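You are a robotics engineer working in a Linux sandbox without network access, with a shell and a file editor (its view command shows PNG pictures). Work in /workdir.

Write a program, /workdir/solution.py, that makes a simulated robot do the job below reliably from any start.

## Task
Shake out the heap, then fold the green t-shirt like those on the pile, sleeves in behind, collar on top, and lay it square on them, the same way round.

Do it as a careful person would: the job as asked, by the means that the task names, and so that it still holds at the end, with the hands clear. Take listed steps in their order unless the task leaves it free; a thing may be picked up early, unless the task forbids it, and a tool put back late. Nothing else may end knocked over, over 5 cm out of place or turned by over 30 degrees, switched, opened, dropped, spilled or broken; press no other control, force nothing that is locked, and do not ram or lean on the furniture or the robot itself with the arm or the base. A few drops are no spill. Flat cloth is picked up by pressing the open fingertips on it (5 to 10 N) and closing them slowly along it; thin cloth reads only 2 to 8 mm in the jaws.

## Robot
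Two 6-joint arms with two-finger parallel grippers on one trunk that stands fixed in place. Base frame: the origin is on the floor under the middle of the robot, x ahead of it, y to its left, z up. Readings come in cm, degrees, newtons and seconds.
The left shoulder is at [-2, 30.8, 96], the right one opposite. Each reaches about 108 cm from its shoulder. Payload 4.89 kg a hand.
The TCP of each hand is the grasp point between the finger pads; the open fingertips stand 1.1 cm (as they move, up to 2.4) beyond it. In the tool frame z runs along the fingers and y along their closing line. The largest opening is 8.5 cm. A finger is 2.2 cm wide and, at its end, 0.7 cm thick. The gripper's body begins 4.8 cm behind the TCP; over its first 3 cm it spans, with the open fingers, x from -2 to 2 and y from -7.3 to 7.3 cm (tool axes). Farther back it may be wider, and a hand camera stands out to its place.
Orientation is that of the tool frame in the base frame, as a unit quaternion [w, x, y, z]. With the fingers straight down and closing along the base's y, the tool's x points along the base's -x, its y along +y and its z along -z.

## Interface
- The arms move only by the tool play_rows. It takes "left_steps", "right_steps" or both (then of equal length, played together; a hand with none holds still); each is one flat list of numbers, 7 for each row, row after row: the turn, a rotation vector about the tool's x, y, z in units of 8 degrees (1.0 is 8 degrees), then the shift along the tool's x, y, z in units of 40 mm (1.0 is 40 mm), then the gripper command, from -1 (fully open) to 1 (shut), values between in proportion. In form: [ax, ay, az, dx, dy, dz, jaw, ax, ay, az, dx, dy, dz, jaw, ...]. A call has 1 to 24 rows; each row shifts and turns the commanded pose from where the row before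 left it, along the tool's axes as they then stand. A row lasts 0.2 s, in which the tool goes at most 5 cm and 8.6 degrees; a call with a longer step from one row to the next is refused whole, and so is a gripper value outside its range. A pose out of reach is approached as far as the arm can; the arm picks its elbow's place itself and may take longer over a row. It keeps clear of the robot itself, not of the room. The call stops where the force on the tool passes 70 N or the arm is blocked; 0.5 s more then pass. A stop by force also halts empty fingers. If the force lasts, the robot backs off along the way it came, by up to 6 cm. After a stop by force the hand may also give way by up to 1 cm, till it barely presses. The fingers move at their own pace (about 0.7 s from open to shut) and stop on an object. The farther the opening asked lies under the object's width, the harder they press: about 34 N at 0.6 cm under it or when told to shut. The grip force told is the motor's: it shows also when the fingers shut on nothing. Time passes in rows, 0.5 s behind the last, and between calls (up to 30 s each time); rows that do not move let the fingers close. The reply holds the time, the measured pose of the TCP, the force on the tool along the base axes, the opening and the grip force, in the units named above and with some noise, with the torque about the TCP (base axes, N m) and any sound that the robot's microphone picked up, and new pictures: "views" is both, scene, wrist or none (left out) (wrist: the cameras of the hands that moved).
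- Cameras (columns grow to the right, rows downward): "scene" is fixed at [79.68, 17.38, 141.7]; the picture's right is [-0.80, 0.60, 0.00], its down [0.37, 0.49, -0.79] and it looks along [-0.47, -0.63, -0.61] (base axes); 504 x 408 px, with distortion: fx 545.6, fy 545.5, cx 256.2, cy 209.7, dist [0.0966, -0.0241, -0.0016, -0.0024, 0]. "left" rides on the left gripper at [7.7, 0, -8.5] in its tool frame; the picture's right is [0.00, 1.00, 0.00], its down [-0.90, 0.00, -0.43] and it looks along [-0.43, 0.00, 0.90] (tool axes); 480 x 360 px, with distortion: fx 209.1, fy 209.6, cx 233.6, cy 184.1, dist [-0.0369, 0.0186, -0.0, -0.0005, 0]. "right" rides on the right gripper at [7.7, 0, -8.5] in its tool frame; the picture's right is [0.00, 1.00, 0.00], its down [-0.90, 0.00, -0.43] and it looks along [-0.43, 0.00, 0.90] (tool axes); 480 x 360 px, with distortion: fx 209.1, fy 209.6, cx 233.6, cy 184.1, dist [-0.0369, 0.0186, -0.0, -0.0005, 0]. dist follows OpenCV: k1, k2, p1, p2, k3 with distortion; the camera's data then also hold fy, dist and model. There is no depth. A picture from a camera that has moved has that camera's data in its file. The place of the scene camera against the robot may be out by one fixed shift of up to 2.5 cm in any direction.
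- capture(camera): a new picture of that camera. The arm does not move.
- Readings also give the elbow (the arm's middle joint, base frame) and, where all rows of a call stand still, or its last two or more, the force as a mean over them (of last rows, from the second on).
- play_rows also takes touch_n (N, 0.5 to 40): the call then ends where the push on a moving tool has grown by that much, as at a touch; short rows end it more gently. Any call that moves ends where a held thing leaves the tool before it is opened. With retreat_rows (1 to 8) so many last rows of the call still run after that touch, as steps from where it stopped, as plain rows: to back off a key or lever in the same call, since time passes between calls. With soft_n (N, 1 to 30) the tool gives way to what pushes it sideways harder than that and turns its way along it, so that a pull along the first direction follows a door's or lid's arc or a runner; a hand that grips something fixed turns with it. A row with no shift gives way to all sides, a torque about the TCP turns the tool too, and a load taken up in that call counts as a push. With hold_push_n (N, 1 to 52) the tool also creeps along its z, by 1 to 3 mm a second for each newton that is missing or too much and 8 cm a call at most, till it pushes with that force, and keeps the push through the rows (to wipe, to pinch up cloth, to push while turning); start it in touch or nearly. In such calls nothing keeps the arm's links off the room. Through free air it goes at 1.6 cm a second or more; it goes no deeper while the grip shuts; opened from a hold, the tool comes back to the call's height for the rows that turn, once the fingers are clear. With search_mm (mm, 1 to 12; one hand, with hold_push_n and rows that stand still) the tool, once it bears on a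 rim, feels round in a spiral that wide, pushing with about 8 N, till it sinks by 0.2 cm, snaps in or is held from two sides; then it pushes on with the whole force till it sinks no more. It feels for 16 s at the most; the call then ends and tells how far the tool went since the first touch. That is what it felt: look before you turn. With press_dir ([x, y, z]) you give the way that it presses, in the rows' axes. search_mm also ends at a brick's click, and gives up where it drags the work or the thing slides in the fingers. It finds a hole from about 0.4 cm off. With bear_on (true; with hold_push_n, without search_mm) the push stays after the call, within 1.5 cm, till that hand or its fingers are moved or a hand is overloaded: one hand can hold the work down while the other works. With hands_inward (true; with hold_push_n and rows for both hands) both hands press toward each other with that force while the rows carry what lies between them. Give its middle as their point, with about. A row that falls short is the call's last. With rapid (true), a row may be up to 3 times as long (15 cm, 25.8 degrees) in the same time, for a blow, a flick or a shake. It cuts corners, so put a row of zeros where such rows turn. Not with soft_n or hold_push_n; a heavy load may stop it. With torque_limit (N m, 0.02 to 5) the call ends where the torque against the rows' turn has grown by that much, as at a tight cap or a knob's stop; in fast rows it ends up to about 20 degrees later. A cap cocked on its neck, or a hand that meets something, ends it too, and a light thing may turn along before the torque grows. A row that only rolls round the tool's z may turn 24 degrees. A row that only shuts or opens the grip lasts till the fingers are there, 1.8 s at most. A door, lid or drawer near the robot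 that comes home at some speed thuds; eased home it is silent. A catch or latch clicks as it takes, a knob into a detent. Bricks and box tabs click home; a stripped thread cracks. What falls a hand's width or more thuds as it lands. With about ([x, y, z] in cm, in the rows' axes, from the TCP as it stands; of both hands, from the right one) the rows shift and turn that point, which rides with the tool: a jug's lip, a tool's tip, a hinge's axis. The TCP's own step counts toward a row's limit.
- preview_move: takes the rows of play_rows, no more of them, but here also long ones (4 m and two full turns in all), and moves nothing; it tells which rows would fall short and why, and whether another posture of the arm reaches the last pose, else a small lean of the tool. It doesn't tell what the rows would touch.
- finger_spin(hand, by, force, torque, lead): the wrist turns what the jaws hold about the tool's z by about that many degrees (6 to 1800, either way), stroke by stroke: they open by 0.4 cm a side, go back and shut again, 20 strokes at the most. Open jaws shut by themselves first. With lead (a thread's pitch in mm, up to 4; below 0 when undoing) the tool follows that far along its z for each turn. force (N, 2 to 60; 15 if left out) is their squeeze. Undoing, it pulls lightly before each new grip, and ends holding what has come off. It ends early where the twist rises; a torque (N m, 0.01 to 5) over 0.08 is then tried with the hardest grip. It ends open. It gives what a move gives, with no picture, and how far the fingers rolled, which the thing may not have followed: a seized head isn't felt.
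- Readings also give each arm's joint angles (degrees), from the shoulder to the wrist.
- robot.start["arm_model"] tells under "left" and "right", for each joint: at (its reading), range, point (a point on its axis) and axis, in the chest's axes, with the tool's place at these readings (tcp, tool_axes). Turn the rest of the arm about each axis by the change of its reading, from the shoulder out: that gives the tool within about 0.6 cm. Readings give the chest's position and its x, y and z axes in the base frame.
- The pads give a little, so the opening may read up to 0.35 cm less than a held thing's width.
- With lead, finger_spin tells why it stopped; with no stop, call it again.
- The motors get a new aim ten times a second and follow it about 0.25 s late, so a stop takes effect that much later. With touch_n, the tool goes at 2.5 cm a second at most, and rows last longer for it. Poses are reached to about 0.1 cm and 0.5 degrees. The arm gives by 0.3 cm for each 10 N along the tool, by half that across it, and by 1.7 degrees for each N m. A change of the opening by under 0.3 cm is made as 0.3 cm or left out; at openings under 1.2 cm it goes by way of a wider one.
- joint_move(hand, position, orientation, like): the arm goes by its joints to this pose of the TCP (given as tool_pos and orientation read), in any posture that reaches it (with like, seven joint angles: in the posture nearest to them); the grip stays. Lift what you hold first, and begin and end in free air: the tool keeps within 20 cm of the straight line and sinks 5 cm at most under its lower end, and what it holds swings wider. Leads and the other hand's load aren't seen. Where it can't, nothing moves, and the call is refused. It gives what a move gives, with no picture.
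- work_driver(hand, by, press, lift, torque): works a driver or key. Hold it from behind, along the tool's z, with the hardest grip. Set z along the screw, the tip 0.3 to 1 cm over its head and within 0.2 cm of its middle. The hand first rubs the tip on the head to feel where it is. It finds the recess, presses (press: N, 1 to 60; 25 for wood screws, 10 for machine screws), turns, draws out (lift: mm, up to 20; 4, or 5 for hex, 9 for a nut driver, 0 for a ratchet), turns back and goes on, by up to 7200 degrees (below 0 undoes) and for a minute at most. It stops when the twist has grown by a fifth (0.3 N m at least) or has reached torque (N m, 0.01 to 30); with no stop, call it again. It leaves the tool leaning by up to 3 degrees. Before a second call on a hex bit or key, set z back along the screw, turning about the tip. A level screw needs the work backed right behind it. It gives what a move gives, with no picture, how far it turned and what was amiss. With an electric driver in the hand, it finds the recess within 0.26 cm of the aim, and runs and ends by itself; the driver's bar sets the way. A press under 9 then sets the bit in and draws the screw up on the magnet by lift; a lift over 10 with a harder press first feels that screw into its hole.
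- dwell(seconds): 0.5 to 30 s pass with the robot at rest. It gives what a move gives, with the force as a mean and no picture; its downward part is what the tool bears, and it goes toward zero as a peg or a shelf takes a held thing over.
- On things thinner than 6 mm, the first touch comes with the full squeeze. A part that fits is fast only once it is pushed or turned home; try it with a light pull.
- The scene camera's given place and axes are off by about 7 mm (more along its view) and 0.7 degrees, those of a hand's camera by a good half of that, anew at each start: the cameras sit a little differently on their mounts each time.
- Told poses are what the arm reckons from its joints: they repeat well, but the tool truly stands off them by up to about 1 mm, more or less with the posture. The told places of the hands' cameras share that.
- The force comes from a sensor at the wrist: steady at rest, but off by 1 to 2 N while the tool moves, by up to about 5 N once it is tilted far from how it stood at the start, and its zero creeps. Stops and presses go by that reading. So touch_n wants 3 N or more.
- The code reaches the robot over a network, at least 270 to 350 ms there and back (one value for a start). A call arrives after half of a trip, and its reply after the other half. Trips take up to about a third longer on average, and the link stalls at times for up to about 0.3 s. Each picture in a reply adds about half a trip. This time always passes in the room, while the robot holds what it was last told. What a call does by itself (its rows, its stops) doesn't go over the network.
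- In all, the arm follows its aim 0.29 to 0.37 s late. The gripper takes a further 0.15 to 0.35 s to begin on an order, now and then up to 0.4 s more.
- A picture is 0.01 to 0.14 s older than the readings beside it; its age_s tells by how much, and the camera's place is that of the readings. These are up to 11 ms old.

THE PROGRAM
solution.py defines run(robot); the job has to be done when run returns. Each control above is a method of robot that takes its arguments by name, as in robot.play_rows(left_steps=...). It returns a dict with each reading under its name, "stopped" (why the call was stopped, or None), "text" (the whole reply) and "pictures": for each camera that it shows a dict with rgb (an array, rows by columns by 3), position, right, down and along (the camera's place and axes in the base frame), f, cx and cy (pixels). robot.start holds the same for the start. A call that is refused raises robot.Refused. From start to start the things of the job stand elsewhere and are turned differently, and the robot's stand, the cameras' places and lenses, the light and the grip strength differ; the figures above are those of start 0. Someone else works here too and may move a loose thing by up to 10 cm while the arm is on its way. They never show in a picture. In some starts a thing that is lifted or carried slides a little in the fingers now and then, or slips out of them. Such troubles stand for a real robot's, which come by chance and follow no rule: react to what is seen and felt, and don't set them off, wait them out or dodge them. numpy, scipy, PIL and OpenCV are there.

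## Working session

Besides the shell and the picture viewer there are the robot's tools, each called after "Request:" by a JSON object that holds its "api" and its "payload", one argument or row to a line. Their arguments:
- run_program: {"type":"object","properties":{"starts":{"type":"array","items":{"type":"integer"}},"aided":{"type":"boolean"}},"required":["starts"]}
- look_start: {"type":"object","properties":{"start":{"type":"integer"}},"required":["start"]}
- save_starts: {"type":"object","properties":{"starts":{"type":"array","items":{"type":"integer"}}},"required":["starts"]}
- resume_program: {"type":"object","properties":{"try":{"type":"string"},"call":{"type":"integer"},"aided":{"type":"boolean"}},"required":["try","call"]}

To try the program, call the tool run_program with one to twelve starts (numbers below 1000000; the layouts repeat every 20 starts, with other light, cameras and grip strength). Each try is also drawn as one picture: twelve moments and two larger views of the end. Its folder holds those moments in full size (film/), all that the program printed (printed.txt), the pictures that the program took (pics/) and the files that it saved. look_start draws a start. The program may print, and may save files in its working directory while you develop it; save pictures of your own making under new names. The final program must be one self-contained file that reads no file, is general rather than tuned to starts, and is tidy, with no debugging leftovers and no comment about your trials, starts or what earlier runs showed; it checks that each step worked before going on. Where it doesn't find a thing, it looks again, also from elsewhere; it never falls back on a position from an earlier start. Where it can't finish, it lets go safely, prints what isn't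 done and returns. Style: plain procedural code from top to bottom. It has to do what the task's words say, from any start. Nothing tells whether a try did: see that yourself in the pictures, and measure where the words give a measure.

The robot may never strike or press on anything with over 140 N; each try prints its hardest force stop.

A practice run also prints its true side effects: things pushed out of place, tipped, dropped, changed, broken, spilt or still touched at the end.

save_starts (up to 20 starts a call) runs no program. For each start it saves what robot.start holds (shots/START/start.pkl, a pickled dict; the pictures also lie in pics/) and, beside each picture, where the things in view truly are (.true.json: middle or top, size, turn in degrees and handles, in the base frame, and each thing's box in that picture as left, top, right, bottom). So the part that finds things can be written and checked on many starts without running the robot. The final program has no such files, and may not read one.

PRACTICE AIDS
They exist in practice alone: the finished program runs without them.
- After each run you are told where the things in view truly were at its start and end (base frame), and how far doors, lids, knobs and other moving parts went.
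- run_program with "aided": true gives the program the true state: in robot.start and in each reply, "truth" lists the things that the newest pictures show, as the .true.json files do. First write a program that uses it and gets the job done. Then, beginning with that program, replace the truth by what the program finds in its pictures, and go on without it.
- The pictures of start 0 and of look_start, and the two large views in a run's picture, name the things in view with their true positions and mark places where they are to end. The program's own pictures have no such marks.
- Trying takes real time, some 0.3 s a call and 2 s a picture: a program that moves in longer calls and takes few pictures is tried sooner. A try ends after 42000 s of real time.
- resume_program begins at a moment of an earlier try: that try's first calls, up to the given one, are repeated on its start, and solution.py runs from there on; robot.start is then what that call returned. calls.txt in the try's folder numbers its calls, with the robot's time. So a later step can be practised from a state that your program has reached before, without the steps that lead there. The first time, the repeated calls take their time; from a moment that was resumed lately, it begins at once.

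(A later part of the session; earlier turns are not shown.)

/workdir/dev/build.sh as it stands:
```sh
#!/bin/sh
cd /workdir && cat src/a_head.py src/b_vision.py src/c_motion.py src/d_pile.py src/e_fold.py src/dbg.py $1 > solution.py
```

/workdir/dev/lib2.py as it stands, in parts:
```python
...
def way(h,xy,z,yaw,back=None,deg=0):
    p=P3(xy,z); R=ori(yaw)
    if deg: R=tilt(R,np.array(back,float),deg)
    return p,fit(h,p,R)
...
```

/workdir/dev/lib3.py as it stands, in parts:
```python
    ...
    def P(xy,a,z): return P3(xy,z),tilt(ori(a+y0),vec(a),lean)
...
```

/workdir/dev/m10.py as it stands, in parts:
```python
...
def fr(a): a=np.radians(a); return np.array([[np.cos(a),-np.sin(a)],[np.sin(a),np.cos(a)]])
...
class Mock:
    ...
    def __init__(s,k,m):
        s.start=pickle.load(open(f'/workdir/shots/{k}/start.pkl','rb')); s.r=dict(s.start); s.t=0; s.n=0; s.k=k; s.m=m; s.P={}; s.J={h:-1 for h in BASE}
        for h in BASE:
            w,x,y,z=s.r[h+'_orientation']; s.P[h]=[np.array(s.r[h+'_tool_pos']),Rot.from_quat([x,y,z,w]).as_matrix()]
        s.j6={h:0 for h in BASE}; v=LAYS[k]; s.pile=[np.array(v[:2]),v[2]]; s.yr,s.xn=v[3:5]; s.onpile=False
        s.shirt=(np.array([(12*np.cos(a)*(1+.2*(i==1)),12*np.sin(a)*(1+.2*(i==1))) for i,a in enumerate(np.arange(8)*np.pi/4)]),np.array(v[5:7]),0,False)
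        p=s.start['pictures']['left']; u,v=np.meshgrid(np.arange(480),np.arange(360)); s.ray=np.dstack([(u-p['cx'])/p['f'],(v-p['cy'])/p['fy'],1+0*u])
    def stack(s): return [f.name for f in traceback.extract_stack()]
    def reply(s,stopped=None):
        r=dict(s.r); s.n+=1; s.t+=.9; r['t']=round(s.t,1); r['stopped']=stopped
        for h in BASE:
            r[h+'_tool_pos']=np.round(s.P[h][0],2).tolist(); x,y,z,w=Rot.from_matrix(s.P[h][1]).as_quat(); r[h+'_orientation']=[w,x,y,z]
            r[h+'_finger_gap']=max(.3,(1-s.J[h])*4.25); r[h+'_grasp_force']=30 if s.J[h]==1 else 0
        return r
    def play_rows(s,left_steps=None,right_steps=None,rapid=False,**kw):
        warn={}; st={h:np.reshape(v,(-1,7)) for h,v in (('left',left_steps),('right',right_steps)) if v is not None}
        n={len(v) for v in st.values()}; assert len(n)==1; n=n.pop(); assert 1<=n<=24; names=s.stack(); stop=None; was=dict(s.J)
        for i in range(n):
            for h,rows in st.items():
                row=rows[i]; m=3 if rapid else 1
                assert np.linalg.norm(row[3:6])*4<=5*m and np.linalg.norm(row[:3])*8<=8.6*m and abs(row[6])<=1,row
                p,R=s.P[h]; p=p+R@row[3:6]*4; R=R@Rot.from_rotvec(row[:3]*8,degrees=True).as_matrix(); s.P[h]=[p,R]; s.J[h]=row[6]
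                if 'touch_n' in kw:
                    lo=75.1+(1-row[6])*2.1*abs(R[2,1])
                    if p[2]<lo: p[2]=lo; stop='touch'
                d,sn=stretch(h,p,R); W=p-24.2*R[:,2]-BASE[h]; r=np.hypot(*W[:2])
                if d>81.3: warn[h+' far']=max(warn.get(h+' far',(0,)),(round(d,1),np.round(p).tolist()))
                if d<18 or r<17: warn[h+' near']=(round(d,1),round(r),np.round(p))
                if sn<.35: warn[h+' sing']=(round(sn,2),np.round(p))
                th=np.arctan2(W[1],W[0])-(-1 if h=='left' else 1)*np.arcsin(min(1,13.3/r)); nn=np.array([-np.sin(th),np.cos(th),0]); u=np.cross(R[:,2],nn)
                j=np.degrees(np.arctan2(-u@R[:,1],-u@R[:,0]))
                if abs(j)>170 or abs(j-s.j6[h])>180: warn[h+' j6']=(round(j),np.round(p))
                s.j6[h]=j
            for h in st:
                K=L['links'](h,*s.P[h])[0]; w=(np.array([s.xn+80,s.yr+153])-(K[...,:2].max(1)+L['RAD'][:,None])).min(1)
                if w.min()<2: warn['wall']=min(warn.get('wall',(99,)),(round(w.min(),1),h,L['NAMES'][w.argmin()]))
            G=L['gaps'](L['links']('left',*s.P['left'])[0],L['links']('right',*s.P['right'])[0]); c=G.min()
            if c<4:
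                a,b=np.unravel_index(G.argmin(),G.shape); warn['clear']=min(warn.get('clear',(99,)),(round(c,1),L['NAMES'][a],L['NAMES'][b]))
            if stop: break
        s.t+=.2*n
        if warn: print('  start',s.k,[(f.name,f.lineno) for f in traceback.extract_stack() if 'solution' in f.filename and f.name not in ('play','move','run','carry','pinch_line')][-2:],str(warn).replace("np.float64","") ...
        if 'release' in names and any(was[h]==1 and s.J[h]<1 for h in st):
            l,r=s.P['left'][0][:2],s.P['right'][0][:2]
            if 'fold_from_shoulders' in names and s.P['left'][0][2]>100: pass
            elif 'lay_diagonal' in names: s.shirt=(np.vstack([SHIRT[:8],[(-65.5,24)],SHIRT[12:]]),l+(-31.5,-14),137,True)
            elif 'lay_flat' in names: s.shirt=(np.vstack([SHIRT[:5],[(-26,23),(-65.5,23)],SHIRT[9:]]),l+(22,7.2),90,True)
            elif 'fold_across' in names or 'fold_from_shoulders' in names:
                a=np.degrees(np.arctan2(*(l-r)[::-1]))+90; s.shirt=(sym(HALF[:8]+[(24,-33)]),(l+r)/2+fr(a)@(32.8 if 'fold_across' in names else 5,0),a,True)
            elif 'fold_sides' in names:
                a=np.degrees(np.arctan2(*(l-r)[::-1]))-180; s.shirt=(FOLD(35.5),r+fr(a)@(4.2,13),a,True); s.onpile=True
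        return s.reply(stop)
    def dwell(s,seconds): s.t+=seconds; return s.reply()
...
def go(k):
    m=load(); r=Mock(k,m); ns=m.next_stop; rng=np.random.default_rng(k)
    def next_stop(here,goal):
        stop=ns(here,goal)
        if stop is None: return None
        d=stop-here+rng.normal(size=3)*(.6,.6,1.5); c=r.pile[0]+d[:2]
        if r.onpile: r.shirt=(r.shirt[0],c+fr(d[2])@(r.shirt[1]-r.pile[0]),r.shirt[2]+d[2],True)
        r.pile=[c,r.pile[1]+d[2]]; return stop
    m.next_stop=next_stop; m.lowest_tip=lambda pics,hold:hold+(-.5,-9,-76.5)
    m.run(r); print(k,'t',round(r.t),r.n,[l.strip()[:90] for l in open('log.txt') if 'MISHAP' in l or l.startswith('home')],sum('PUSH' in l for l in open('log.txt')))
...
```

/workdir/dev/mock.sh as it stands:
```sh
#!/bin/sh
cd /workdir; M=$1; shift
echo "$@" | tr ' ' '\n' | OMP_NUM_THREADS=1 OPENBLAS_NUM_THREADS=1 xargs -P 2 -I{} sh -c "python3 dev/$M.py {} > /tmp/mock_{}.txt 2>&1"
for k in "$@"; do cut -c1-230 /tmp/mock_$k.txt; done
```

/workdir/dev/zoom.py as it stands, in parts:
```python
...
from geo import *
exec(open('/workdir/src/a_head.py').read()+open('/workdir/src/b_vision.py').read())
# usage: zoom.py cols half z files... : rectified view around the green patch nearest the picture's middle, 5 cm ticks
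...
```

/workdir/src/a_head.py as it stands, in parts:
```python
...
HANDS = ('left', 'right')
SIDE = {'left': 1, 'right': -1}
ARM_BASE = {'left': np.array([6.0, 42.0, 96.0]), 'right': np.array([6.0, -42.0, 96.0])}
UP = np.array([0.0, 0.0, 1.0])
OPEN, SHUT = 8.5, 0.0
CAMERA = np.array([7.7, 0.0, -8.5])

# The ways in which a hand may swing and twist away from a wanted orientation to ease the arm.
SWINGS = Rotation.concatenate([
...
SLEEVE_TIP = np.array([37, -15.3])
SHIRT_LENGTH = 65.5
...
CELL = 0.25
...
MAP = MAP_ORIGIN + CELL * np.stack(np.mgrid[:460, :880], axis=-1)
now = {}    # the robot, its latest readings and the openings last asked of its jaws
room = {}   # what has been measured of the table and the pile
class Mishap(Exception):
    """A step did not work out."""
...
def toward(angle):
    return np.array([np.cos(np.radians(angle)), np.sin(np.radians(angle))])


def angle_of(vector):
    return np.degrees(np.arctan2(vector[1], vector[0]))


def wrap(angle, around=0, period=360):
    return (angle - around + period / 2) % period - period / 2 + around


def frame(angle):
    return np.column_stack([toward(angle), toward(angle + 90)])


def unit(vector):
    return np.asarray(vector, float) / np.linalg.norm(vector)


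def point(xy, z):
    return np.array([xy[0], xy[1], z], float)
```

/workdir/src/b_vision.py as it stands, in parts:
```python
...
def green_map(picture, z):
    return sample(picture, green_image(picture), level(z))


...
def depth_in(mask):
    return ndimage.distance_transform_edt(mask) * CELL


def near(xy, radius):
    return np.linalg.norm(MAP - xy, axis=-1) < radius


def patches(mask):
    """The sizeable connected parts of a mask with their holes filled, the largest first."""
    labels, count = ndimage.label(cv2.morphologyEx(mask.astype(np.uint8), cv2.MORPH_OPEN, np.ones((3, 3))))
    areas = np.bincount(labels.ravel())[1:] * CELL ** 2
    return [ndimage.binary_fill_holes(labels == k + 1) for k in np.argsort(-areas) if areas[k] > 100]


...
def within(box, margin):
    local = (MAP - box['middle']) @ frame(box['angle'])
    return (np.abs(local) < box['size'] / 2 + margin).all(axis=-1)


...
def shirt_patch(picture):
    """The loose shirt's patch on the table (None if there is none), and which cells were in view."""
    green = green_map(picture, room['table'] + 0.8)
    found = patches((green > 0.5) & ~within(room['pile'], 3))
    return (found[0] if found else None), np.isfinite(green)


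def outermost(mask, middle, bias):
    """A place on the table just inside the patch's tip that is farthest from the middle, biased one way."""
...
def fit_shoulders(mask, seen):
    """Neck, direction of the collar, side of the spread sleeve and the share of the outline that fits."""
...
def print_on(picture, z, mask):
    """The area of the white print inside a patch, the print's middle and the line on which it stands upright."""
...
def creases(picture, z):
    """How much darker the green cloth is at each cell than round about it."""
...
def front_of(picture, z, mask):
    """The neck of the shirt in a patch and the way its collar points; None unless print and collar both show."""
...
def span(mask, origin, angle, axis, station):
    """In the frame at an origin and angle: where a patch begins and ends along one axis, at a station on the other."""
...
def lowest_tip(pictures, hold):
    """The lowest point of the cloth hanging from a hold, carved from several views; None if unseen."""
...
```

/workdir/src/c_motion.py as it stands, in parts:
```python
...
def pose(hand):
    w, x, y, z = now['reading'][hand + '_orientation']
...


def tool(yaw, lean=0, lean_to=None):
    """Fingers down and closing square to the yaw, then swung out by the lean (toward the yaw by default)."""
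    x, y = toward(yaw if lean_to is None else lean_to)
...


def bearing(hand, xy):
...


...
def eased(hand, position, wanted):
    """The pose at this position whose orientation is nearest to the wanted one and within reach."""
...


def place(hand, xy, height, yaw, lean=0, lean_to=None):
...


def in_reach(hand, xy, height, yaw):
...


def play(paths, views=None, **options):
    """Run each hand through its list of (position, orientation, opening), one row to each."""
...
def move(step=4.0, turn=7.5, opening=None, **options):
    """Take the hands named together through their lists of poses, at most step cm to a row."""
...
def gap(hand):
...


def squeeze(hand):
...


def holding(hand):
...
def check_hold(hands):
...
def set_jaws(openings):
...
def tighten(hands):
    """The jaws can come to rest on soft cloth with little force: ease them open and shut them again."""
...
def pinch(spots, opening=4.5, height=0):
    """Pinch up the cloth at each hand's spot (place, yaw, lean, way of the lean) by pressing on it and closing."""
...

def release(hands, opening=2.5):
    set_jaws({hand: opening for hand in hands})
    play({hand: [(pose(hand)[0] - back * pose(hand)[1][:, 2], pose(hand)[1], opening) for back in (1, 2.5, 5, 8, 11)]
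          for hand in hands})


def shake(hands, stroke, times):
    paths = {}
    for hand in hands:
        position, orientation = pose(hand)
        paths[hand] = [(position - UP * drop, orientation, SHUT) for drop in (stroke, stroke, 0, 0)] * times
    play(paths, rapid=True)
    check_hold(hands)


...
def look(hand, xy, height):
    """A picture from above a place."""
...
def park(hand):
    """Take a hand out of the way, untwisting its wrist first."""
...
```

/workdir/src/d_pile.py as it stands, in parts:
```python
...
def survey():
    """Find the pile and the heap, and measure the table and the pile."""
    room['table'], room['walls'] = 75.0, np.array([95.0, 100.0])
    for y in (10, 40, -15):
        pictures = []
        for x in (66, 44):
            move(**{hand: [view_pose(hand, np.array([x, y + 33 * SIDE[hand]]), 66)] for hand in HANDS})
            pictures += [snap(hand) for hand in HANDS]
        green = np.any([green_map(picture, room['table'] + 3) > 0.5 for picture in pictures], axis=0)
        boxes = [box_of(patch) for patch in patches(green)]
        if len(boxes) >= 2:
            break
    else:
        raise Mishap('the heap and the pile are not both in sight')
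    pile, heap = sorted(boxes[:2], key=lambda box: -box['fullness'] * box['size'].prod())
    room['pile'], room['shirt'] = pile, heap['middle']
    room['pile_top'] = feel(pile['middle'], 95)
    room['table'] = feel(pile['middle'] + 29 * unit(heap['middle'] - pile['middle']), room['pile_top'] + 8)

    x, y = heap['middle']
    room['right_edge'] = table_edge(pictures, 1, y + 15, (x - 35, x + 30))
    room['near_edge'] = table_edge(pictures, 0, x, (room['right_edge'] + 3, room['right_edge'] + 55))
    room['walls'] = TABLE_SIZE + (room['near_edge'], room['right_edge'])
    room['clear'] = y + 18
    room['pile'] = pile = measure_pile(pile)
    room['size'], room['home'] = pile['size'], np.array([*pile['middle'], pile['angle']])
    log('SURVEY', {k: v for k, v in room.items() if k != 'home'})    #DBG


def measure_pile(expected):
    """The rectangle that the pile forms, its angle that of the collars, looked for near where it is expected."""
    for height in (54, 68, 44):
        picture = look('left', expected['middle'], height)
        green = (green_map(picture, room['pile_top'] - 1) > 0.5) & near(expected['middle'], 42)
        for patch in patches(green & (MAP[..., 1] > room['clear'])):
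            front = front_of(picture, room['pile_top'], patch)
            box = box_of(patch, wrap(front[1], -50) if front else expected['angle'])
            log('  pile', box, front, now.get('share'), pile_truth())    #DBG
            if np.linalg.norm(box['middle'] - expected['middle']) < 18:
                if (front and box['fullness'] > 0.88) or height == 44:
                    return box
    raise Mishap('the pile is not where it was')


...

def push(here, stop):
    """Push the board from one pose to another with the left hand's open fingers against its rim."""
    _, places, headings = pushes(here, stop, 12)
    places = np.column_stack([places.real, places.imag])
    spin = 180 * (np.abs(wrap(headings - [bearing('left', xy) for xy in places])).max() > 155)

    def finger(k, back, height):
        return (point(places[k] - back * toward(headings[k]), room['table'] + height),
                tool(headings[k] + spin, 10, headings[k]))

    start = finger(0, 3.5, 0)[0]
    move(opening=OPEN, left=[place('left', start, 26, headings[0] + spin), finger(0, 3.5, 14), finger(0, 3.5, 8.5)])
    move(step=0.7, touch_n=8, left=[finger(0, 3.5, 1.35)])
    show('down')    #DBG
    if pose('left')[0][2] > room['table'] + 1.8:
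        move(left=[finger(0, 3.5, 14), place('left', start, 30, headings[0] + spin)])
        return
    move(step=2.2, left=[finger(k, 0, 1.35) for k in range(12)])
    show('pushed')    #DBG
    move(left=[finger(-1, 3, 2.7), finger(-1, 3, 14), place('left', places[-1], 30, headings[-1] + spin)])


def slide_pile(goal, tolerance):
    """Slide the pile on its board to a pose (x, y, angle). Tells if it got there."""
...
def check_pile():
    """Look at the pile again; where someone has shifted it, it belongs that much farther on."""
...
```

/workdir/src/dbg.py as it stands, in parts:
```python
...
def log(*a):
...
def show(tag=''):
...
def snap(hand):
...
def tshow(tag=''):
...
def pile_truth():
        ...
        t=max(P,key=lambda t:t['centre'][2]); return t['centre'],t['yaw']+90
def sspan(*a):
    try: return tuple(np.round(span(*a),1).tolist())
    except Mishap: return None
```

```bash
cd /workdir && python3 - <<'EOF'
p='src/d_pile.py'; s=open(p).read()
s=s.replace('''                if (front and box['fullness'] > 0.88) or height == 44:''','''                if (box['fullness'] > 0.88 and (front or 'home' in room)) or height == 44:''')
s=s.replace('''    """Push the board from one pose to another with the left hand's open fingers against its rim."""''','''    """Push the board from one pose to another with the left hand's open fingers against its rim.
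    Gives the pose in which it should then be."""''')
s=s.replace('''place('left', start, 30, headings[0] + spin)])
        return
''','''place('left', start, 30, headings[0] + spin)])
        return here
''')
s=s.replace('''place('left', places[-1], 30, headings[-1] + spin)])
''','''place('left', places[-1], 30, headings[-1] + spin)])
    return stop
''')
s=s.replace('''        push(here, stop)
        halfway = here + (stop - here) * 0.8
        room['pile'] = measure_pile({'middle': halfway[:2], 'angle': halfway[2]})
''','''        stop = push(here, stop)
        room['pile'] = measure_pile({'middle': stop[:2], 'angle': stop[2]})
''')
open(p,'w').write(s)
EOF
cat > src/e_fold.py <<'EOF'

# ---------------------------------------------------------------- the shirt

def hem_line():
    """Where the hem is to lie while the shirt is spread across the table, collar to the left."""
    return max(room['right_edge'] + 2, -31)


def work_pose():
    """Where the pile is to stand for the last fold: collar to the right, where both hands reach all of it."""
    y = max(hem_line() + 55, 37)
    x = ARM_BASE['right'][0] + np.sqrt(max(101 ** 2 - (y - 11 - ARM_BASE['right'][1]) ** 2, 0)) - 19
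    return np.array([max(room['near_edge'] + 17, np.clip(x, 42, 52)), y, -90])


def make_room():
    """Turn the pile and slide it to the left until the spread shirt fits beside it."""
    if not slide_pile((work_pose()[0], hem_line() + 90, -90), (3, 2.5, 8)):
        raise Mishap('there is no room to spread the shirt')


def find_shirt():
    """A picture that shows the loose shirt on the table, its patch and the cells in view; None if there is none."""
    for xy in (room['shirt'], (58, hem_line() + 15), (58, hem_line() + 55)):
        picture = look('left', xy, 64)
        mask, seen = shirt_patch(picture)
        if mask is not None:
            room['shirt'] = MAP[mask].mean(axis=0)
            return picture, mask, seen
    return None


def find_corner():
    """Where to take the shirt up: at the tip of its left sleeve if that lies spread, else at an outermost corner."""
    found = find_shirt()
    if not found:
        raise Mishap('the shirt is not in sight')
    picture, mask, seen = found
    bias = 0.4 * toward(45)
    if mask.sum() * CELL ** 2 > 1300:
        neck, angle, _, share = fit_shoulders(mask, seen)
        face_up = print_on(picture, room['table'] + 0.7, mask)[0] > 20
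        tip = neck + frame(angle) @ (SLEEVE_TIP[1], -SLEEVE_TIP[0] if face_up else SLEEVE_TIP[0])
        log('  spread', neck, angle, share, face_up, tip)    #DBG
        if share > 0.75 and (mask & near(tip, 8)).any():
            bias = 4 * unit(tip - room['shirt'])
    corner = outermost(mask, room['shirt'], bias)
    mask, _ = shirt_patch(look('left', corner, 40))
    if mask is None:
        raise Mishap('the shirt is no longer where it was')
    return outermost(mask & near(corner, 15), room['shirt'], bias)


def shake_out():
    """Lift the shirt by a corner, shake it, take its lowest corner as well and shake it spread out."""
    corner = find_corner()
    T = tshow('corner'); log('CORNER', corner, corner - np.array(T['own_corners'][2][:2]) if T else None)    #DBG
    pinch({'left': (corner, 0)})
    top = np.array([62, max(hem_line() + 26, 5)])
    left_yaw, right_yaw = bearing('left', top), bearing('right', top)
    viewpoints = [place('right', top - (0, 5) - 26 * toward(yaw), 37, yaw, 60) for yaw in right_yaw + (-25, 30, 0)]
    move(left=[place('left', corner, 21, 0), place('left', (60, hem_line() + 26), 56, 0),
               place('left', top, 97, left_yaw, 80)], right=[pose('right'), pose('right'), viewpoints[0]])
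    show('high')    #DBG
    for _ in range(3):
        shake(['left'], 14, 2)
        now['reading'] = now['robot'].dwell(seconds=1)
        pictures = []
        for viewpoint in viewpoints:
            move(right=[viewpoint])
            pictures.append(snap('right'))
        tip = lowest_tip(pictures, pose('left')[0])
        T = tshow('hang'); log('TIP', tip, tip - np.array(T['own_corners'][0]) if T and tip is not None else None)    #DBG
        if tip is None:
            continue
        grasp = tool(right_yaw, 62)
        approach = [eased('right', tip + 2.6 * UP + depth * grasp[:, 2], grasp) for depth in (-12, 2.5)]
        move(step=3, right=approach)
        set_jaws({'right': SHUT})
        tighten(['right'])
        show('air grasp')    #DBG
        if holding('right'):
            break
        move(opening=OPEN, right=[approach[0], viewpoints[0]])
    check_hold(HANDS)

    half = np.linalg.norm(pose('left')[0] - pose('right')[0]) / 2
    start, end = (pose('left')[0] + pose('right')[0]) / 2, point((52, hem_line() + 22), room['table'] + 58)
    ways = {hand: [] for hand in HANDS}
    for share in (1 / 3, 2 / 3, 1):
        arm = np.array([0, *toward(90 * (1 - share))]) * (half - (1 if share == 1 else 3))
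        for hand, yaw, lean in (('left', left_yaw * (1 - share), 80 - 40 * share),
                                ('right', right_yaw * (1 - share) + 90 * share, 70 - 30 * share)):
            position = start + (end - start) * share + SIDE[hand] * arm
            ways[hand].append(eased(hand, position, tool(yaw, lean, bearing(hand, position))))
    move(**ways)
    show('spread')    #DBG
    shake(HANDS, 10, 1)


def lay_diagonal():
    """Lay the spread shirt down away from the robot; the right hand keeps the hem.
    Gives the neck's place and the way the collar points."""
    x = max(room['near_edge'] + 4, 37)
    track = [(0, 49), (16.5, 32), (33, 17), (44.7, 10)]
    move(step=3.5, **{hand: [place(hand, (x + out, pose(hand)[0][1]), height, yaw) for out, height in track]
                      for hand, yaw in (('left', 0), ('right', 90))})
    check_hold(HANDS)
    release(['left'], 3)
    room['shirt'] = np.array([x + 17, hem_line() + 34])
    mask, seen = shirt_patch(look('left', room['shirt'], 58))
    if mask is None:
        raise Mishap('the shirt is not in sight')
    neck, angle, side, share = fit_shoulders(mask, seen)
    T = tshow('diag'); log('DIAG', neck, angle, side, share, neck - np.array(T['neck'][:2]) if T else None)    #DBG
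    if share < 0.75 or side < 0 or abs(wrap(angle - 137)) > 30:
        raise Mishap('the shirt has not fallen open')
    return neck, angle


def ends_of(middle, angle, half, leans=(0, 0)):
    """The spots of both hands on a line that runs at an angle from the right hand to the left, wrists apart."""
    return {hand: (middle + SIDE[hand] * half * toward(angle), max(angle, 15) + 90 + 90 * SIDE[hand],
                   lean, -90 * SIDE[hand]) for hand, lean in zip(HANDS, leans)}


def line_between(left, right):
    return (left[:2] + right[:2]) / 2, wrap(angle_of(left - right), 90), np.linalg.norm((left - right)[:2]) / 2


def held_line():
    return line_between(pose('left')[0], pose('right')[0])


def carry(stations, half, step, leans=(0, 0)):
    """Carry the line between the hands through stations of (middle, angle, height)."""
    ways = {hand: [] for hand in HANDS}
    for middle, angle, height in stations:
        for hand, (xy, *stance) in ends_of(np.asarray(middle, float), angle, half, leans).items():
            ways[hand].append(place(hand, xy, height, *stance))
    move(step=step, turn=7, **ways)
    check_hold(HANDS)


def lay_flat(neck, angle):
    """Take the end of the free shoulder as well as the hem, and lay the shirt open toward the robot."""
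    shoulder, yaw, half = neck + frame(angle) @ (-7.2, 21.5), wrap(angle - 180), 28.75
    pinch({'left': (shoulder, yaw)})
    x, y = max(room['near_edge'] + 3, min(37, room['walls'][0] - 63)), hem_line() + 1 + half
    hem = pose('right')[0][:2]
    move(left=[place('left', shoulder, 22, yaw), place('left', (shoulder + (70, y + half)) / 2, 48, (yaw - 90) / 2),
               place('left', (70, y + half - 2), 64, -90)],
         right=[place('right', hem, 28, 90), place('right', (hem + (70, y - half)) / 2, 50, 90),
                place('right', (70, y - half), 64, 90)])
    carry([((70, y), 90, 64)], half, 1)
    show('side hold')    #DBG
    shake(HANDS, 4, 2)
    out = min(60, room['walls'][0] - 4 - x)
    while out > 45 and not all(in_reach(hand, (x + out, y + SIDE[hand] * half), 60, -90 * SIDE[hand]) for hand in HANDS):
        out -= 1
    track = [(out, 63), (out, 59), (out - 10, 52), (out / 2, out / 2 + 1), (8, 8.5), (0, 3.2)]
    carry([((x + dx, y), 90, height) for dx, height in track], half, 3.5)
    release(HANDS, 3)
    log('out', out)    #DBG
    room['shirt'] = np.array([x + 24, y + 7])


def see_front(height):
    """The patch of the shirt that lies face up on the table, its neck and the way its collar points."""
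    for shift in (0, 8):
        picture = look('left', room['shirt'] + (0, shift), height - shift)
        mask, _ = shirt_patch(picture)
        front = mask is not None and front_of(picture, room['table'] + 1, mask)
        T = tshow('front'); log('FRONT', front, now.get('share'), front[0] - np.array(T['neck'][:2]) if T and front else None)    #DBG
        if front:
            return mask, *front
    raise Mishap('the shirt does not show its print and collar')


def fold_across():
    """Pinch both sides of the open shirt half way up and lift them, so that the lower half hangs behind.
    Turn it collar to the right and lay it down folded."""
    mask, neck, angle = see_front(66)
    down = -SHIRT_LENGTH / 2 - 0.75
    far, close = span(mask, neck, angle, 1, down)
    log('FLAT', far, close, [span(mask, neck, angle, 0, v) for v in (-16, 0, 16)])    #DBG
    if not (-27 < far < -18 and 18 < close < 27):
        raise Mishap('the shirt does not lie open')
    ends = [neck + frame(angle) @ (down, across) for across in (far + 2.5, close - 2.5)]
    move(left=[place('left', ends[0], 30, -90)])
    pinch(ends_of(*line_between(*ends)))
    start, first, half = held_line()
    fold, last = np.array([max(room['near_edge'] + 19, 55), max(hem_line() + 33, 15)]), 175
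    ahead = toward(last + 90)
    lifted = start + (2, -3)
    carry([(start + (1, -1), first + 4, 9), (start + (2, -2), first + 14, 24), (lifted, first + 30, 41)],
          half, 3, (25, 25))
    half += np.clip(20.5 - half, 0.2, 0.8)
    carry([(lifted + (fold + 38 * ahead - lifted) * share, first + 30 + (last - first - 30) * share, 41)
           for share in np.arange(1, 7) / 6], half, 3.5, (15, 15))
    now['reading'] = now['robot'].dwell(seconds=1)
    show('cross hang'); snap('scene'); tshow('cross hang')    #DBG
    track = [(38, 36), (28.5, 27), (19, 18), (9.5, 9), (3, 4.5), (0, 3.2)]
    carry([(fold + out * ahead, last, height) for out, height in track], half, 2.5, (15, 15))
    release(HANDS)
    room['shirt'] = fold + 18 * ahead
    park('right')


def find_fold_line():
    """On the half-folded shirt: the neck, the way the collar points and the length from the neck to the fold."""
    mask, neck, angle = see_front(56)
    length = -span(mask, neck, angle, 0, -12)[0]
    room['clear'] = MAP[mask][:, 1].max() + 0.5
    log('HALF', [span(mask, neck, angle, 0, v) for v in (-18, -12, 0, 12, 18)], span(mask, neck, angle, 1, -30), 'clear', room['clear'])    #DBG
    if abs(length - room['size'][0]) > 2.5 or abs(wrap(angle + 90)) > 15:
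        raise Mishap('the cross fold has not come out right')
    return neck, angle, length


def bring_pile():
    """Slide the pile up to the half-folded shirt."""
    check_pile()
    if not slide_pile((work_pose()[0], room['clear'] + room['size'][0] / 2 + 3.5, -90), (3, 2, 8)):
        raise Mishap('the pile could not be brought within reach')


def fold_sides(neck, angle, length):
    """Lift the half-folded shirt by one side's fold line, so that this side hangs behind, and lay it
    on the pile in a Z, so that the other side ends up behind too."""
    opening, leans = VAR['opening'], VAR['leans']
    pile_length, pile_width = room['size']
    fold = neck + frame(angle) @ (2.2 - length, 1.45 - pile_width / 2)
    move(left=[place('left', fold, 30, -90)])
    for deeper in (0, 1.5, 3):
        down = min(-2.4, SHIRT_LENGTH - 2 * length - 1.2) - deeper
        spots = ends_of(*line_between(fold, neck + frame(angle) @ (down, -pile_width / 2)), leans)
        pinch({hand: spot for hand, spot in spots.items() if not holding(hand)}, opening)
        if gap('right') > max(0.46, 0.6 - 0.006 * squeeze('right')):    # thick enough to hold the hem as well
            break
        release(['right'], opening)
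    check_hold(HANDS)
    leans = np.maximum(leans, 15)    #DBG

    start, first, half = held_line()
    pile, base = room['pile'], room['pile_top'] - room['table']
    along = pile_length / 2 + 0.2 - (pile_length - length) / 2 + (start - neck) @ toward(angle)
    inset = pile_width / 2 + 0.7 - opening / 2
    edge, across = pile['middle'] + frame(pile['angle']) @ (along, -inset), toward(pile['angle'] + 90)
    away, last = toward(first - 90), pile['angle'] + 180
    carry([(start + out * away, first, height) for out, height in ((5, 13), (14, 36), (20, base + 56))],
          half, 3.5, leans)
    room['loaded'] = True
    turn = pile_width / 2 + inset + 2.45
    reach = 2 * turn + 1.9
    half += 0.4
    carry([(edge + (reach - 52) * across, last, base + 56)], half, 3.5, leans)
    now['reading'] = now['robot'].dwell(seconds=1)
    show('over'); snap('scene'); tshow('over')    #DBG
    track = [(reach - 52, 52), (reach - 46, 46), (reach - turn, turn), (reach - turn - 8, turn - 1), (6, 8), (0, 4.3)]
    carry([(edge + out * across, last, base + height) for out, height in track], half, 2.5, leans)
    show('laid')    #DBG
    release(HANDS)
    room['clear'] = room['right_edge']
    park('right')


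def inspect():
    """Make sure that the shirt lies smooth and square on the pile, its collar in the middle on top."""
    pile, z = room['pile'], room['pile_top'] + 2
    picture = look('left', pile['middle'], 56)
    found = patches((green_map(picture, z - 1) > 0.5) & within(pile, 15))
    front = found and front_of(picture, z, found[0])
    tshow('stacked'); log('STACK', front, now.get('share'), pile_truth())    #DBG
    look('left', pile['middle'] + (0, 30), 28); move(left=[place('left', pile['middle'] + (0, 30), 35, 0)])    #DBG
    if not front:
        raise Mishap('the collar does not show on top of the folded shirt')
    neck = (front[0] - pile['middle']) @ frame(pile['angle']) - (room['size'][0] / 2, 0)
    beyond = np.abs((MAP[found[0]] - pile['middle']) @ frame(pile['angle'])).max(axis=0) - room['size'] / 2
    rough = ((np.abs(creases(picture, z)) > 0.07) & (depth_in(found[0]) > 2.5)).sum() * CELL ** 2
    local = (MAP[found[0]] - pile['middle']) @ frame(pile['angle']); log('   neck', neck, 'turn', wrap(front[1] - pile['angle']), 'out', local.min(axis=0) + room['size'] / 2, local.max(axis=0) - room['size'] / 2, 'rough', rough)    #DBG
    if np.abs(neck).max() > 2.5 or abs(wrap(front[1] - pile['angle'])) > 7 or beyond.max() > 2.5 or rough > 15:
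        raise Mishap('the folded shirt does not lie smooth and square on the pile')


# ---------------------------------------------------------------- starting afresh

def put_down(hand):
    """Lay the shirt that hangs from a hand on the bare table, so that the part held comes to lie outermost."""
    start = np.array([max(room['near_edge'] + 18, 48), hem_line() + 12])
    end = np.array([min(room['near_edge'] + 52, 74), min(hem_line() + 45, room['pile']['middle'][1] - 32, 25)])
    here = pose(hand)[0]
    stations = [(here, max(here[2] - room['table'], 45)), ((here[:2] + start) / 2, 72), (start, 72),
                (start, np.linalg.norm(end - start) + 4), (end, 4)]
    move(**{hand: [place(hand, xy, height, bearing(hand, xy)) for xy, height in stations]})
    room['shirt'] = (start + end) / 2


def let_go():
    """Put down what the hands still hold, by the right hand if it can be, and take them out of the way."""
    keeper = next((hand for hand in HANDS[::-1] if holding(hand)), None)
    for hand in sorted(HANDS, key=lambda hand: hand == keeper):
        if hand == keeper:
            put_down(hand)
        if now[hand] == SHUT or pose(hand)[0][2] < room['table'] + 20:
            release([hand], max(now[hand], 3))
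        park(hand)


def free_pile():
    """Take the shirt off the pile if it has come to lie on it or against it, and see where both then are."""
    for _ in range(3):
        found = find_shirt()
        if found and not (found[1] & within(room['pile'], 4.5)).any():
            room['clear'], room['loaded'] = MAP[found[1]][:, 1].max() + 0.5, False
            check_pile()
            return
        if found:
            pinch({'left': (outermost(found[1], room['pile']['middle'], np.zeros(2)), 0)})
        elif room['loaded']:
            pinch({'left': (room['pile']['middle'], 0)}, height=room['pile_top'] - room['table'] + 3)
        else:
            raise Mishap('the shirt is not in sight')
        let_go()
    raise Mishap('the shirt could not be taken off the pile')


# ---------------------------------------------------------------- the job

def fold_shirt():
    make_room()
    shake_out()
    lay_flat(*lay_diagonal())
    fold_across()
    fold_line = find_fold_line()
    bring_pile()
    fold_sides(*fold_line)
    inspect()


def return_pile():
    if not slide_pile(room['home'], (2.2, 2.2, 7)):
        raise Mishap('the pile is not back in its place')
    park('left')


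def trouble_in(*steps):
    """Run the steps; if one of them fails, let go safely and tell why."""
    try:
        for step in steps:
            step()
        return None
    except (Mishap, now['robot'].Refused) as mishap:
        trouble = str(mishap)
    show('MISHAP ' + trouble); snap('scene'); tshow()    #DBG
    for _ in range(2):
        try:
            let_go()
            break
        except (Mishap, now['robot'].Refused):
            show('let_go failed')    #DBG
            continue
    return trouble


def run(robot):
    now.update(robot=robot, reading=robot.start, left=OPEN, right=OPEN)
    room.update(table=75.0, walls=np.array([95.0, 100.0]), right_edge=-25.0, loaded=False)
    trouble = trouble_in(survey) and trouble_in(survey)
    if trouble:
        print(f'Nothing is done: {trouble}.')
        return
    choose()    #DBG
    trouble = trouble_in(let_go, fold_shirt)
    for _ in range(7):
        if not trouble or now['reading']['t'] > LAST_START or (VAR['once'] and 'folded shirt' in trouble):
            break
        trouble = trouble_in(free_pile, fold_shirt)
    if trouble:
        print(f'The shirt is not folded neatly on the pile: {trouble}.')
    trouble = trouble_in(return_pile) and trouble_in(check_pile, return_pile)
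    if trouble:
        print(f'The pile is not back where it stood: {trouble}.')
    show('END')    #DBG
EOF
python3 - <<'EOF'
p='/workdir/src/d_pile.py'; s=open(p).read()
s=s.replace("    room['table'], room['walls'] = 75.0, np.array([95.0, 100.0])\n","")
open(p,'w').write(s)
p='/workdir/src/a_head.py'; s=open(p).read()
s=s.replace("CAMERA = np.array([7.7, 0.0, -8.5])\n","CAMERA = np.array([7.7, 0.0, -8.5])\nLAST_START = 1300    # seconds after which the job is not begun afresh\n")
open(p,'w').write(s)
p='/workdir/src/dbg.py'; s=open(p).read()
s=s[:s.index('def sspan')]
open(p,'w').write(s)
EOF
cat > dev/e11.py <<'EOF'
VAR={}
LAST_START=420
def choose():
    key={3:(49.7,80),1:(63.9,58.4),0:(50.5,28.8),6:(58.7,66.9),9:(47.1,56),12:(59.1,38.8),11:(45.7,70.2),14:(46.9,49.2),13:(67.8,44.6),8:(55.5,65.9),19:(44.2,64.1),16:(65.3,61.5)}
    i=int(np.argmin([np.linalg.norm(room['home'][:2]-v) for v in key.values()]))
    VAR.update(leans=((0,0),(15,33))[i%2],opening=(5.5,7)[i//2%2],once=True)
    log('VAR',list(key)[i],VAR)
EOF
dev/build.sh dev/e11.py
python3 - <<'EOF'
s=open('/workdir/dev/m10.py').read()
s=s.replace("""                    lo=75.1+(1-row[6])*2.1*abs(R[2,1])
""","""                    lo=75.1+(1-row[6])*2.1*abs(R[2,1])+(4.8 if np.linalg.norm(p[:2]-s.pile[0])<10 else 0)
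""")
s=s.replace("""            if 'fold_from_shoulders' in names and s.P['left'][0][2]>100: pass
            elif""","""            if 'let_go' in names:
                h=list(st)[0]; s.shirt=(s.heap,s.P[h][0][:2]-9,0,False); s.onpile=False
            elif""")
s=s.replace("""elif 'fold_across' in names or 'fold_from_shoulders' in names:""","""elif 'fold_across' in names:""").replace("(32.8 if 'fold_across' in names else 5,0)","(33.5,0)").replace("[(24,-33)]","[(24,-34)]")
s=s.replace("""        p=s.start['pictures']['left']; u,v""","""        s.heap=s.shirt[0]; s.fail=[]
        p=s.start['pictures']['left']; u,v""")
s=s.replace("r[h+'_finger_gap']=max(.3,","r[h+'_finger_gap']=max(.6,")
s=s.replace("s.shirt=(FOLD(35.5),r+fr(a)@(4.2,13),a,True)","s.shirt=(FOLD(35.5),s.pile[0]+fr(s.pile[1])@(15.5,0),s.pile[1],True)")
s=s.replace("""    m.next_stop=next_stop;""","""    def front_of(picture,z,mask):
        c=m.MAP[mask].mean(0)
        if np.linalg.norm(c-r.pile[0])<8: return r.pile[0]+fr(r.pile[1])@(17.4,0),m.wrap(r.pile[1])
        return (r.shirt[1],m.wrap(r.shirt[2])) if r.shirt[3] else None
    m.front_of=front_of; m.creases=lambda p,z:0*m.MAP[...,0]
    r.fail=[f.split(':') for f in os.environ.get('FAIL','').split()]
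    m.LAST_START=3000; m.next_stop=next_stop;""")
s=s.replace("""        s.t+=.2*n
""","""        s.t+=.2*n
        if s.fail and s.fail[0][0] in names and 'let_go' not in names:
            s.fail[0][1]=int(s.fail[0][1])-1
            if s.fail[0][1]==0: stop='injected in '+s.fail.pop(0)[0]; print('  ',stop)
""")
s=s.replace("not in ('play','move','run','carry','pinch_line')","not in ('play','move','run','carry','trouble_in','fold_shirt')")
open('/workdir/dev/m11.py','w').write(s)
EOF
time dev/mock.sh m11 0 1 3 6 11 13
```

```text
  start 0 [('fold_across', 852)] {'clear': ((3.8), 'camera', 'upper')}
0 t 343 101 [] 6
  start 1 [('fold_across', 852)] {'clear': ((3.7), 'camera', 'upper')}
  start 1 [('fold_across', 857)] {'clear': ((4.0), 'camera', 'upper')}
1 t 341 101 [] 6
  start 3 [('fold_across', 844), ('pinch', 439)] {'clear': ((0.9), 'upper', 'w2')}
  start 3 [('fold_across', 849)] {'left j6': (-174, ([ 81.,  41., 108.]))}
  start 3 [('fold_sides', 910)] {'clear': ((2.8), 'elbow', 'knuckles')}
  start 3 [('fold_sides', 914)] {'clear': ((3.6), 'elbow', 'knuckles')}
  start 3 [('fold_sides', 914)] {'clear': ((1.6), 'upper', 'w2')}
  start 3 [('release', 453), ('set_jaws', 416)] {'clear': ((1.6), 'upper', 'w2')}
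  start 3 [('fold_sides', 916), ('release', 454)] {'clear': ((0.1), 'shoulder', 'knuckles')}
  start 3 [('fold_sides', 918), ('park', 498)] {'clear': ((1.0), 'shoulder', 'knuckles')}
3 t 364 107 [] 7
  start 6 [('fold_across', 844), ('pinch', 439)] {'clear': ((3.5), 'upper', 'hand')}
6 t 352 105 [] 7
  start 11 [('lay_flat', 815)] {'wall': ((1.6), 'right', 'fingers')}
  start 11 [('fold_across', 844), ('pinch', 439)] {'clear': ((2.8), 'upper', 'w2')}
  start 11 [('fold_sides', 914)] {'clear': ((2.9), 'shoulder', 'knuckles')}
  start 11 [('release', 453), ('set_jaws', 416)] {'clear': ((2.9), 'shoulder', 'knuckles')}
  start 11 [('fold_sides', 916), ('release', 454)] {'clear': ((0.8), 'shoulder', 'knuckles')}
  start 11 [('fold_sides', 918), ('park', 498)] {'clear': ((3.9), 'shoulder', 'knuckles')}
11 t 324 96 [] 5
  start 13 [('fold_across', 852)] {'clear': ((3.8), 'hand', 'elbow')}
13 t 338 101 [] 6
real	0m12.966s
user	0m22.431s
sys	0m1.473s
```

```bash
cd /workdir && python3 - <<'EOF'
p='src/c_motion.py'; s=open(p).read()
old=s[s.index("def release("):s.index("def shake(")]
s=s.replace(old,'''def release(hands, opening=2.5, drift=0):
    """Open the jaws a little and draw back; once clear of the cloth, drift away from the robot."""
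    set_jaws({hand: opening for hand in hands})
    play({hand: [(pose(hand)[0] - back * pose(hand)[1][:, 2] + (share * drift, 0, 0), pose(hand)[1], opening)
                 for back, share in ((1, 0), (2.5, 0), (5, 0.2), (8, 0.6), (11, 1))] for hand in hands})


''')
open(p,'w').write(s)
p='src/e_fold.py'; s=open(p).read()
s=s.replace("""    release(HANDS)
    room['clear'] = room['right_edge']""","""    release(HANDS, drift=7)
    room['clear'] = room['right_edge']""")
open(p,'w').write(s)
EOF
dev/build.sh dev/e11.py; dev/mock.sh m11 0 1 2 3 4 5 6 7 8 9 10 11 12 13 14 15 16 17 18 19 | grep -v "clear': ((3\.\|clear': ((4\.\|clear': ((2\."
```

```text
0 t 343 101 [] 6
1 t 341 101 [] 6
2 t 350 105 [] 7
  start 3 [('fold_across', 845), ('pinch', 439)] {'clear': ((0.9), 'upper', 'w2')}
  start 3 [('fold_across', 850)] {'left j6': (-174, ([ 81.,  41., 108.]))}
  start 3 [('fold_sides', 915)] {'clear': ((1.6), 'upper', 'w2')}
  start 3 [('release', 454), ('set_jaws', 416)] {'clear': ((1.6), 'upper', 'w2')}
  start 3 [('fold_sides', 917), ('release', 455)] {'clear': ((1.6), 'upper', 'w2')}
3 t 364 107 [] 7
4 t 351 106 [] 7
5 t 340 99 [] 6
6 t 352 105 [] 7
7 t 321 96 [] 5
8 t 331 98 [] 5
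  start 9 [('lay_flat', 816)] {'wall': ((1.8), 'left', 'fingers')}
9 t 342 102 [] 6
10 t 320 96 [] 5
  start 11 [('lay_flat', 816)] {'wall': ((1.6), 'right', 'fingers')}
  start 11 [('fold_sides', 917), ('release', 455)] {'clear': ((1.6), 'shoulder', 'knuckles')}
11 t 324 96 [] 5
12 t 341 100 [] 6
13 t 338 101 [] 6
  start 14 [('lay_flat', 816)] {'wall': ((1.7), 'right', 'fingers')}
14 t 339 101 [] 6
15 t 344 102 [] 6
  start 16 [('fold_across', 845), ('pinch', 439)] {'clear': ((1.0), 'elbow', 'hand')}
16 t 355 106 [] 7
The shirt is not folded neatly on the pile: there is no room to spread the shirt.
17 t 120 32 ['MISHAP there is no room to spread the shirt t 37.5 | l [48.0, 62.0, 116.0] F[0.0, 0.0, 0.0', 'MISHAP there is no room to spread the shirt t 45.5 | l [60.41, 91.05, 119.14] F[0.0, 0.0, ', 'MISHAP there is no room to s
18 t 358 106 [] 7
  start 19 [('lay_flat', 816)] {'wall': ((1.7), 'right', 'fingers')}
19 t 338 101 [] 6
```

```bash
cd /workdir; for F in "shake_out:7 lay_diagonal:1" "lay_flat:6 fold_across:8" "fold_sides:5 fold_sides:8" "inspect:1 push:3"; do echo "== $F"; FAIL="$F" dev/mock.sh m11 0 3 13 14 | grep -v "clear': ((3\.\|clear': ((4\.\|clear': ((2\.\|injected in [a-z_]*$\|fold_across', 8"; done
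```

```text
== shake_out:7 lay_diagonal:1
0 t 479 143 ['MISHAP injected in shake_out t 118.3 | l [62.0, 5.0, 171.0] F[0.0, 0.0, 0.0] gap 0.6 g 30 ', 'MISHAP injected in lay_diagonal t 195.3 | l [81.7, 27.74, 84.0] F[0.0, 0.0, 0.0] gap 0.6 g'] 6
  start 3 [('fold_sides', 915)] {'clear': ((1.7), 'shoulder', 'hand')}
  start 3 [('release', 454), ('set_jaws', 416)] {'clear': ((1.7), 'shoulder', 'hand')}
  start 3 [('fold_sides', 917), ('release', 455)] {'clear': ((1.7), 'shoulder', 'hand')}
3 t 498 149 ['MISHAP injected in shake_out t 118.3 | l [62.0, 28.97, 171.0] F[0.0, 0.0, 0.0] gap 0.6 g 3', 'MISHAP injected in lay_diagonal t 195.9 | l [81.7, 61.68, 84.0] F[0.0, 0.0, 0.0] gap 0.6 g'] 7
13 t 469 142 ['MISHAP injected in shake_out t 116.1 | l [62.0, 5.0, 171.0] F[0.0, 0.0, 0.0] gap 0.6 g 30 ', 'MISHAP injected in lay_diagonal t 191.9 | l [87.43, 27.74, 84.0] F[0.0, 0.0, 0.0] gap 0.6 '] 6
  start 14 [('lay_flat', 816)] {'wall': ((1.7), 'right', 'fingers')}
14 t 472 143 ['MISHAP injected in shake_out t 114.1 | l [62.0, 5.0, 171.0] F[0.0, 0.0, 0.0] gap 0.6 g 30 ', 'MISHAP injected in lay_diagonal t 189.5 | l [81.7, 35.62, 84.0] F[0.0, 0.0, 0.0] gap 0.6 g'] 6
== lay_flat:6 fold_across:8
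0 t 606 184 ['MISHAP injected in lay_flat t 170.5 | l [67.0, 27.5, 105.0] F[0.0, 0.0, 0.0] gap 0.6 g 30 ', 'MISHAP injected in fold_across t 320.4 | l [33.46, 16.89, 77.2] F[0.0, 0.0, 0.0] gap 0.6 g'] 6
  start 3 [('fold_sides', 915)] {'clear': ((1.7), 'shoulder', 'hand')}
  start 3 [('release', 454), ('set_jaws', 416)] {'clear': ((1.7), 'shoulder', 'hand')}
  start 3 [('fold_sides', 917), ('release', 455)] {'clear': ((1.7), 'shoulder', 'hand')}
3 t 624 191 ['MISHAP injected in lay_flat t 170.1 | l [70.22, 61.47, 108.89] F[0.0, 0.0, 0.0] gap 0.6 g ', 'MISHAP injected in fold_across t 320.0 | l [33.05, 33.25, 79.62] F[0.0, 0.0, 0.0] gap 0.6 '] 7
13 t 595 183 ['MISHAP injected in lay_flat t 168.3 | l [76.17, 27.5, 109.67] F[0.0, 0.0, 0.0] gap 0.6 g 3', 'MISHAP injected in fold_across t 317.2 | l [35.64, 12.29, 79.63] F[0.0, 0.0, 0.0] gap 0.6 '] 6
  start 14 [('lay_flat', 816)] {'wall': ((1.7), 'right', 'fingers')}
  start 14 [('lay_flat', 816)] {'wall': ((1.7), 'left', 'fingers')}
  start 14 [('lay_flat', 816)] {'wall': ((1.7), 'left', 'fingers')}
14 t 599 184 ['MISHAP injected in lay_flat t 166.1 | l [62.12, 35.39, 102.06] F[0.0, 0.0, 0.0] gap 0.6 g ', 'MISHAP injected in fold_across t 314.4 | l [32.8, 12.3, 79.63] F[0.0, 0.0, 0.0] gap 0.6 g '] 6
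== fold_sides:5 fold_sides:8
  start 0 [('let_go', 960), ('release', 455)] {'left far': ((81.7), [46.0, 57.0, 145.0])}
0 t 826 249 ['MISHAP injected in fold_sides t 266.7 | l [45.72, 53.82, 134.8] F[0.0, 0.0, 0.0] gap 0.6 g', 'MISHAP injected in fold_sides t 502.1 | l [40.28, 53.94, 83.1] F[0.0, 0.0, 0.0] gap 2.5 g '] 10
  start 3 [('fold_sides', 911)] {'clear': ((1.9), 'elbow', 'knuckles')}
  start 3 [('fold_sides', 915)] {'clear': ((-0.4), 'shoulder', 'hand')}
  start 3 [('release', 454), ('set_jaws', 416)] {'clear': ((-0.4), 'shoulder', 'hand')}
  start 3 [('release', 454), ('set_jaws', 416)] {'clear': ((-0.4), 'shoulder', 'hand')}
  start 3 [('let_go', 960), ('release', 455)] {'clear': ((-0.4), 'shoulder', 'hand')}
  start 3 [('let_go', 961), ('park', 499)] {'clear': ((-0.4), 'shoulder', 'hand')}
  start 3 [('let_go', 961), ('park', 499)] {'clear': ((1.2), 'shoulder', 'w2')}
  start 3 [('release', 454), ('set_jaws', 416)] {'clear': ((1.6), 'shoulder', 'w2')}
  start 3 [('let_go', 960), ('release', 455)] {'clear': ((1.8), 'upper', 'w2')}
  start 3 [('fold_sides', 915)] {'clear': ((0.7), 'upper', 'w2')}
  start 3 [('release', 454), ('set_jaws', 416)] {'clear': ((0.7), 'upper', 'w2')}
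  start 3 [('fold_sides', 917), ('release', 455)] {'clear': ((0.7), 'upper', 'w2')}
3 t 859 258 ['MISHAP injected in fold_sides t 270.6 | l [39.58, 75.24, 134.8] F[0.0, 0.0, 0.0] gap 0.6 g', 'MISHAP injected in fold_sides t 511.3 | l [29.64, 75.2, 83.1] F[0.0, 0.0, 0.0] gap 2.5 g 0'] 11
  start 13 [('let_go', 960), ('release', 455)] {'left far': ((84.0), [52.0, 57.0, 145.0])}
  start 13 [('let_go', 961), ('park', 499)] {'left far': ((83.1), [51.0, 57.0, 145.0])}
13 t 815 250 ['MISHAP injected in fold_sides t 265.2 | l [51.57, 54.5, 134.8] F[0.0, 0.0, 0.0] gap 0.6 g ', 'MISHAP injected in fold_sides t 499.3 | l [44.1, 54.56, 83.1] F[0.0, 0.0, 0.0] gap 2.5 g 0'] 10
  start 14 [('lay_flat', 816)] {'wall': ((1.7), 'right', 'fingers')}
  start 14 [('let_go', 960), ('release', 455)] {'left far': ((82.5), [46.0, 60.0, 145.0])}
  start 14 [('let_go', 961), ('park', 499)] {'left far': ((81.7), [46.0, 60.0, 145.0])}
  start 14 [('lay_flat', 816)] {'wall': ((1.7), 'right', 'fingers')}
  start 14 [('lay_flat', 816)] {'wall': ((1.7), 'left', 'fingers')}
14 t 828 251 ['MISHAP injected in fold_sides t 264.8 | l [46.21, 56.77, 134.8] F[0.0, 0.0, 0.0] gap 0.6 g', 'MISHAP injected in fold_sides t 502.7 | l [40.52, 54.6, 83.1] F[0.0, 0.0, 0.0] gap 2.5 g 0'] 10
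== inspect:1 push:3
The shirt is not folded neatly on the pile: the pile is not where it was.
The pile is not back where it stood: the pile is not where it was.
0 t 462 139 ['MISHAP injected in inspect t 289.8 | l [57.36, 38.63, 120.29] F[0.0, 0.0, 0.0] gap 8.5 g 0', 'MISHAP injected in push t 346.6 | l [51.3, 39.25, 75.35] F[0.0, 0.0, 0.0] gap 8.5 g 0 | r ', 'MISHAP the pile is not where
  start 3 [('fold_sides', 915)] {'clear': ((1.6), 'upper', 'w2')}
  start 3 [('release', 454), ('set_jaws', 416)] {'clear': ((1.6), 'upper', 'w2')}
  start 3 [('fold_sides', 917), ('release', 455)] {'clear': ((1.6), 'upper', 'w2')}
The shirt is not folded neatly on the pile: the pile is not where it was.
The pile is not back where it stood: the pile is not where it was.
3 t 496 151 ['MISHAP injected in inspect t 293.5 | l [50.14, 59.94, 120.29] F[0.0, 0.0, 0.0] gap 8.5 g 0', 'MISHAP injected in push t 349.9 | l [43.42, 73.25, 75.35] F[0.0, 0.0, 0.0] gap 8.5 g 0 | r', 'MISHAP the pile is not where
The shirt is not folded neatly on the pile: the pile is not where it was.
The pile is not back where it stood: the pile is not where it was.
13 t 490 149 ['MISHAP injected in inspect t 287.5 | l [62.21, 39.24, 120.29] F[0.0, 0.0, 0.0] gap 8.5 g 0', 'MISHAP injected in push t 344.8 | l [56.54, 39.28, 75.35] F[0.0, 0.0, 0.0] gap 8.5 g 0 | r', 'MISHAP the pile is not wher
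  start 14 [('lay_flat', 816)] {'wall': ((1.7), 'right', 'fingers')}
The shirt is not folded neatly on the pile: the pile is not where it was.
The pile is not back where it stood: the pile is not where it was.
14 t 492 149 ['MISHAP injected in inspect t 286.9 | l [57.69, 40.59, 120.3] F[0.0, 0.0, 0.0] gap 8.5 g 0 ', 'MISHAP injected in push t 344.7 | l [52.17, 47.11, 75.35] F[0.0, 0.0, 0.0] gap 8.5 g 0 | r', 'MISHAP the pile is not wher
```

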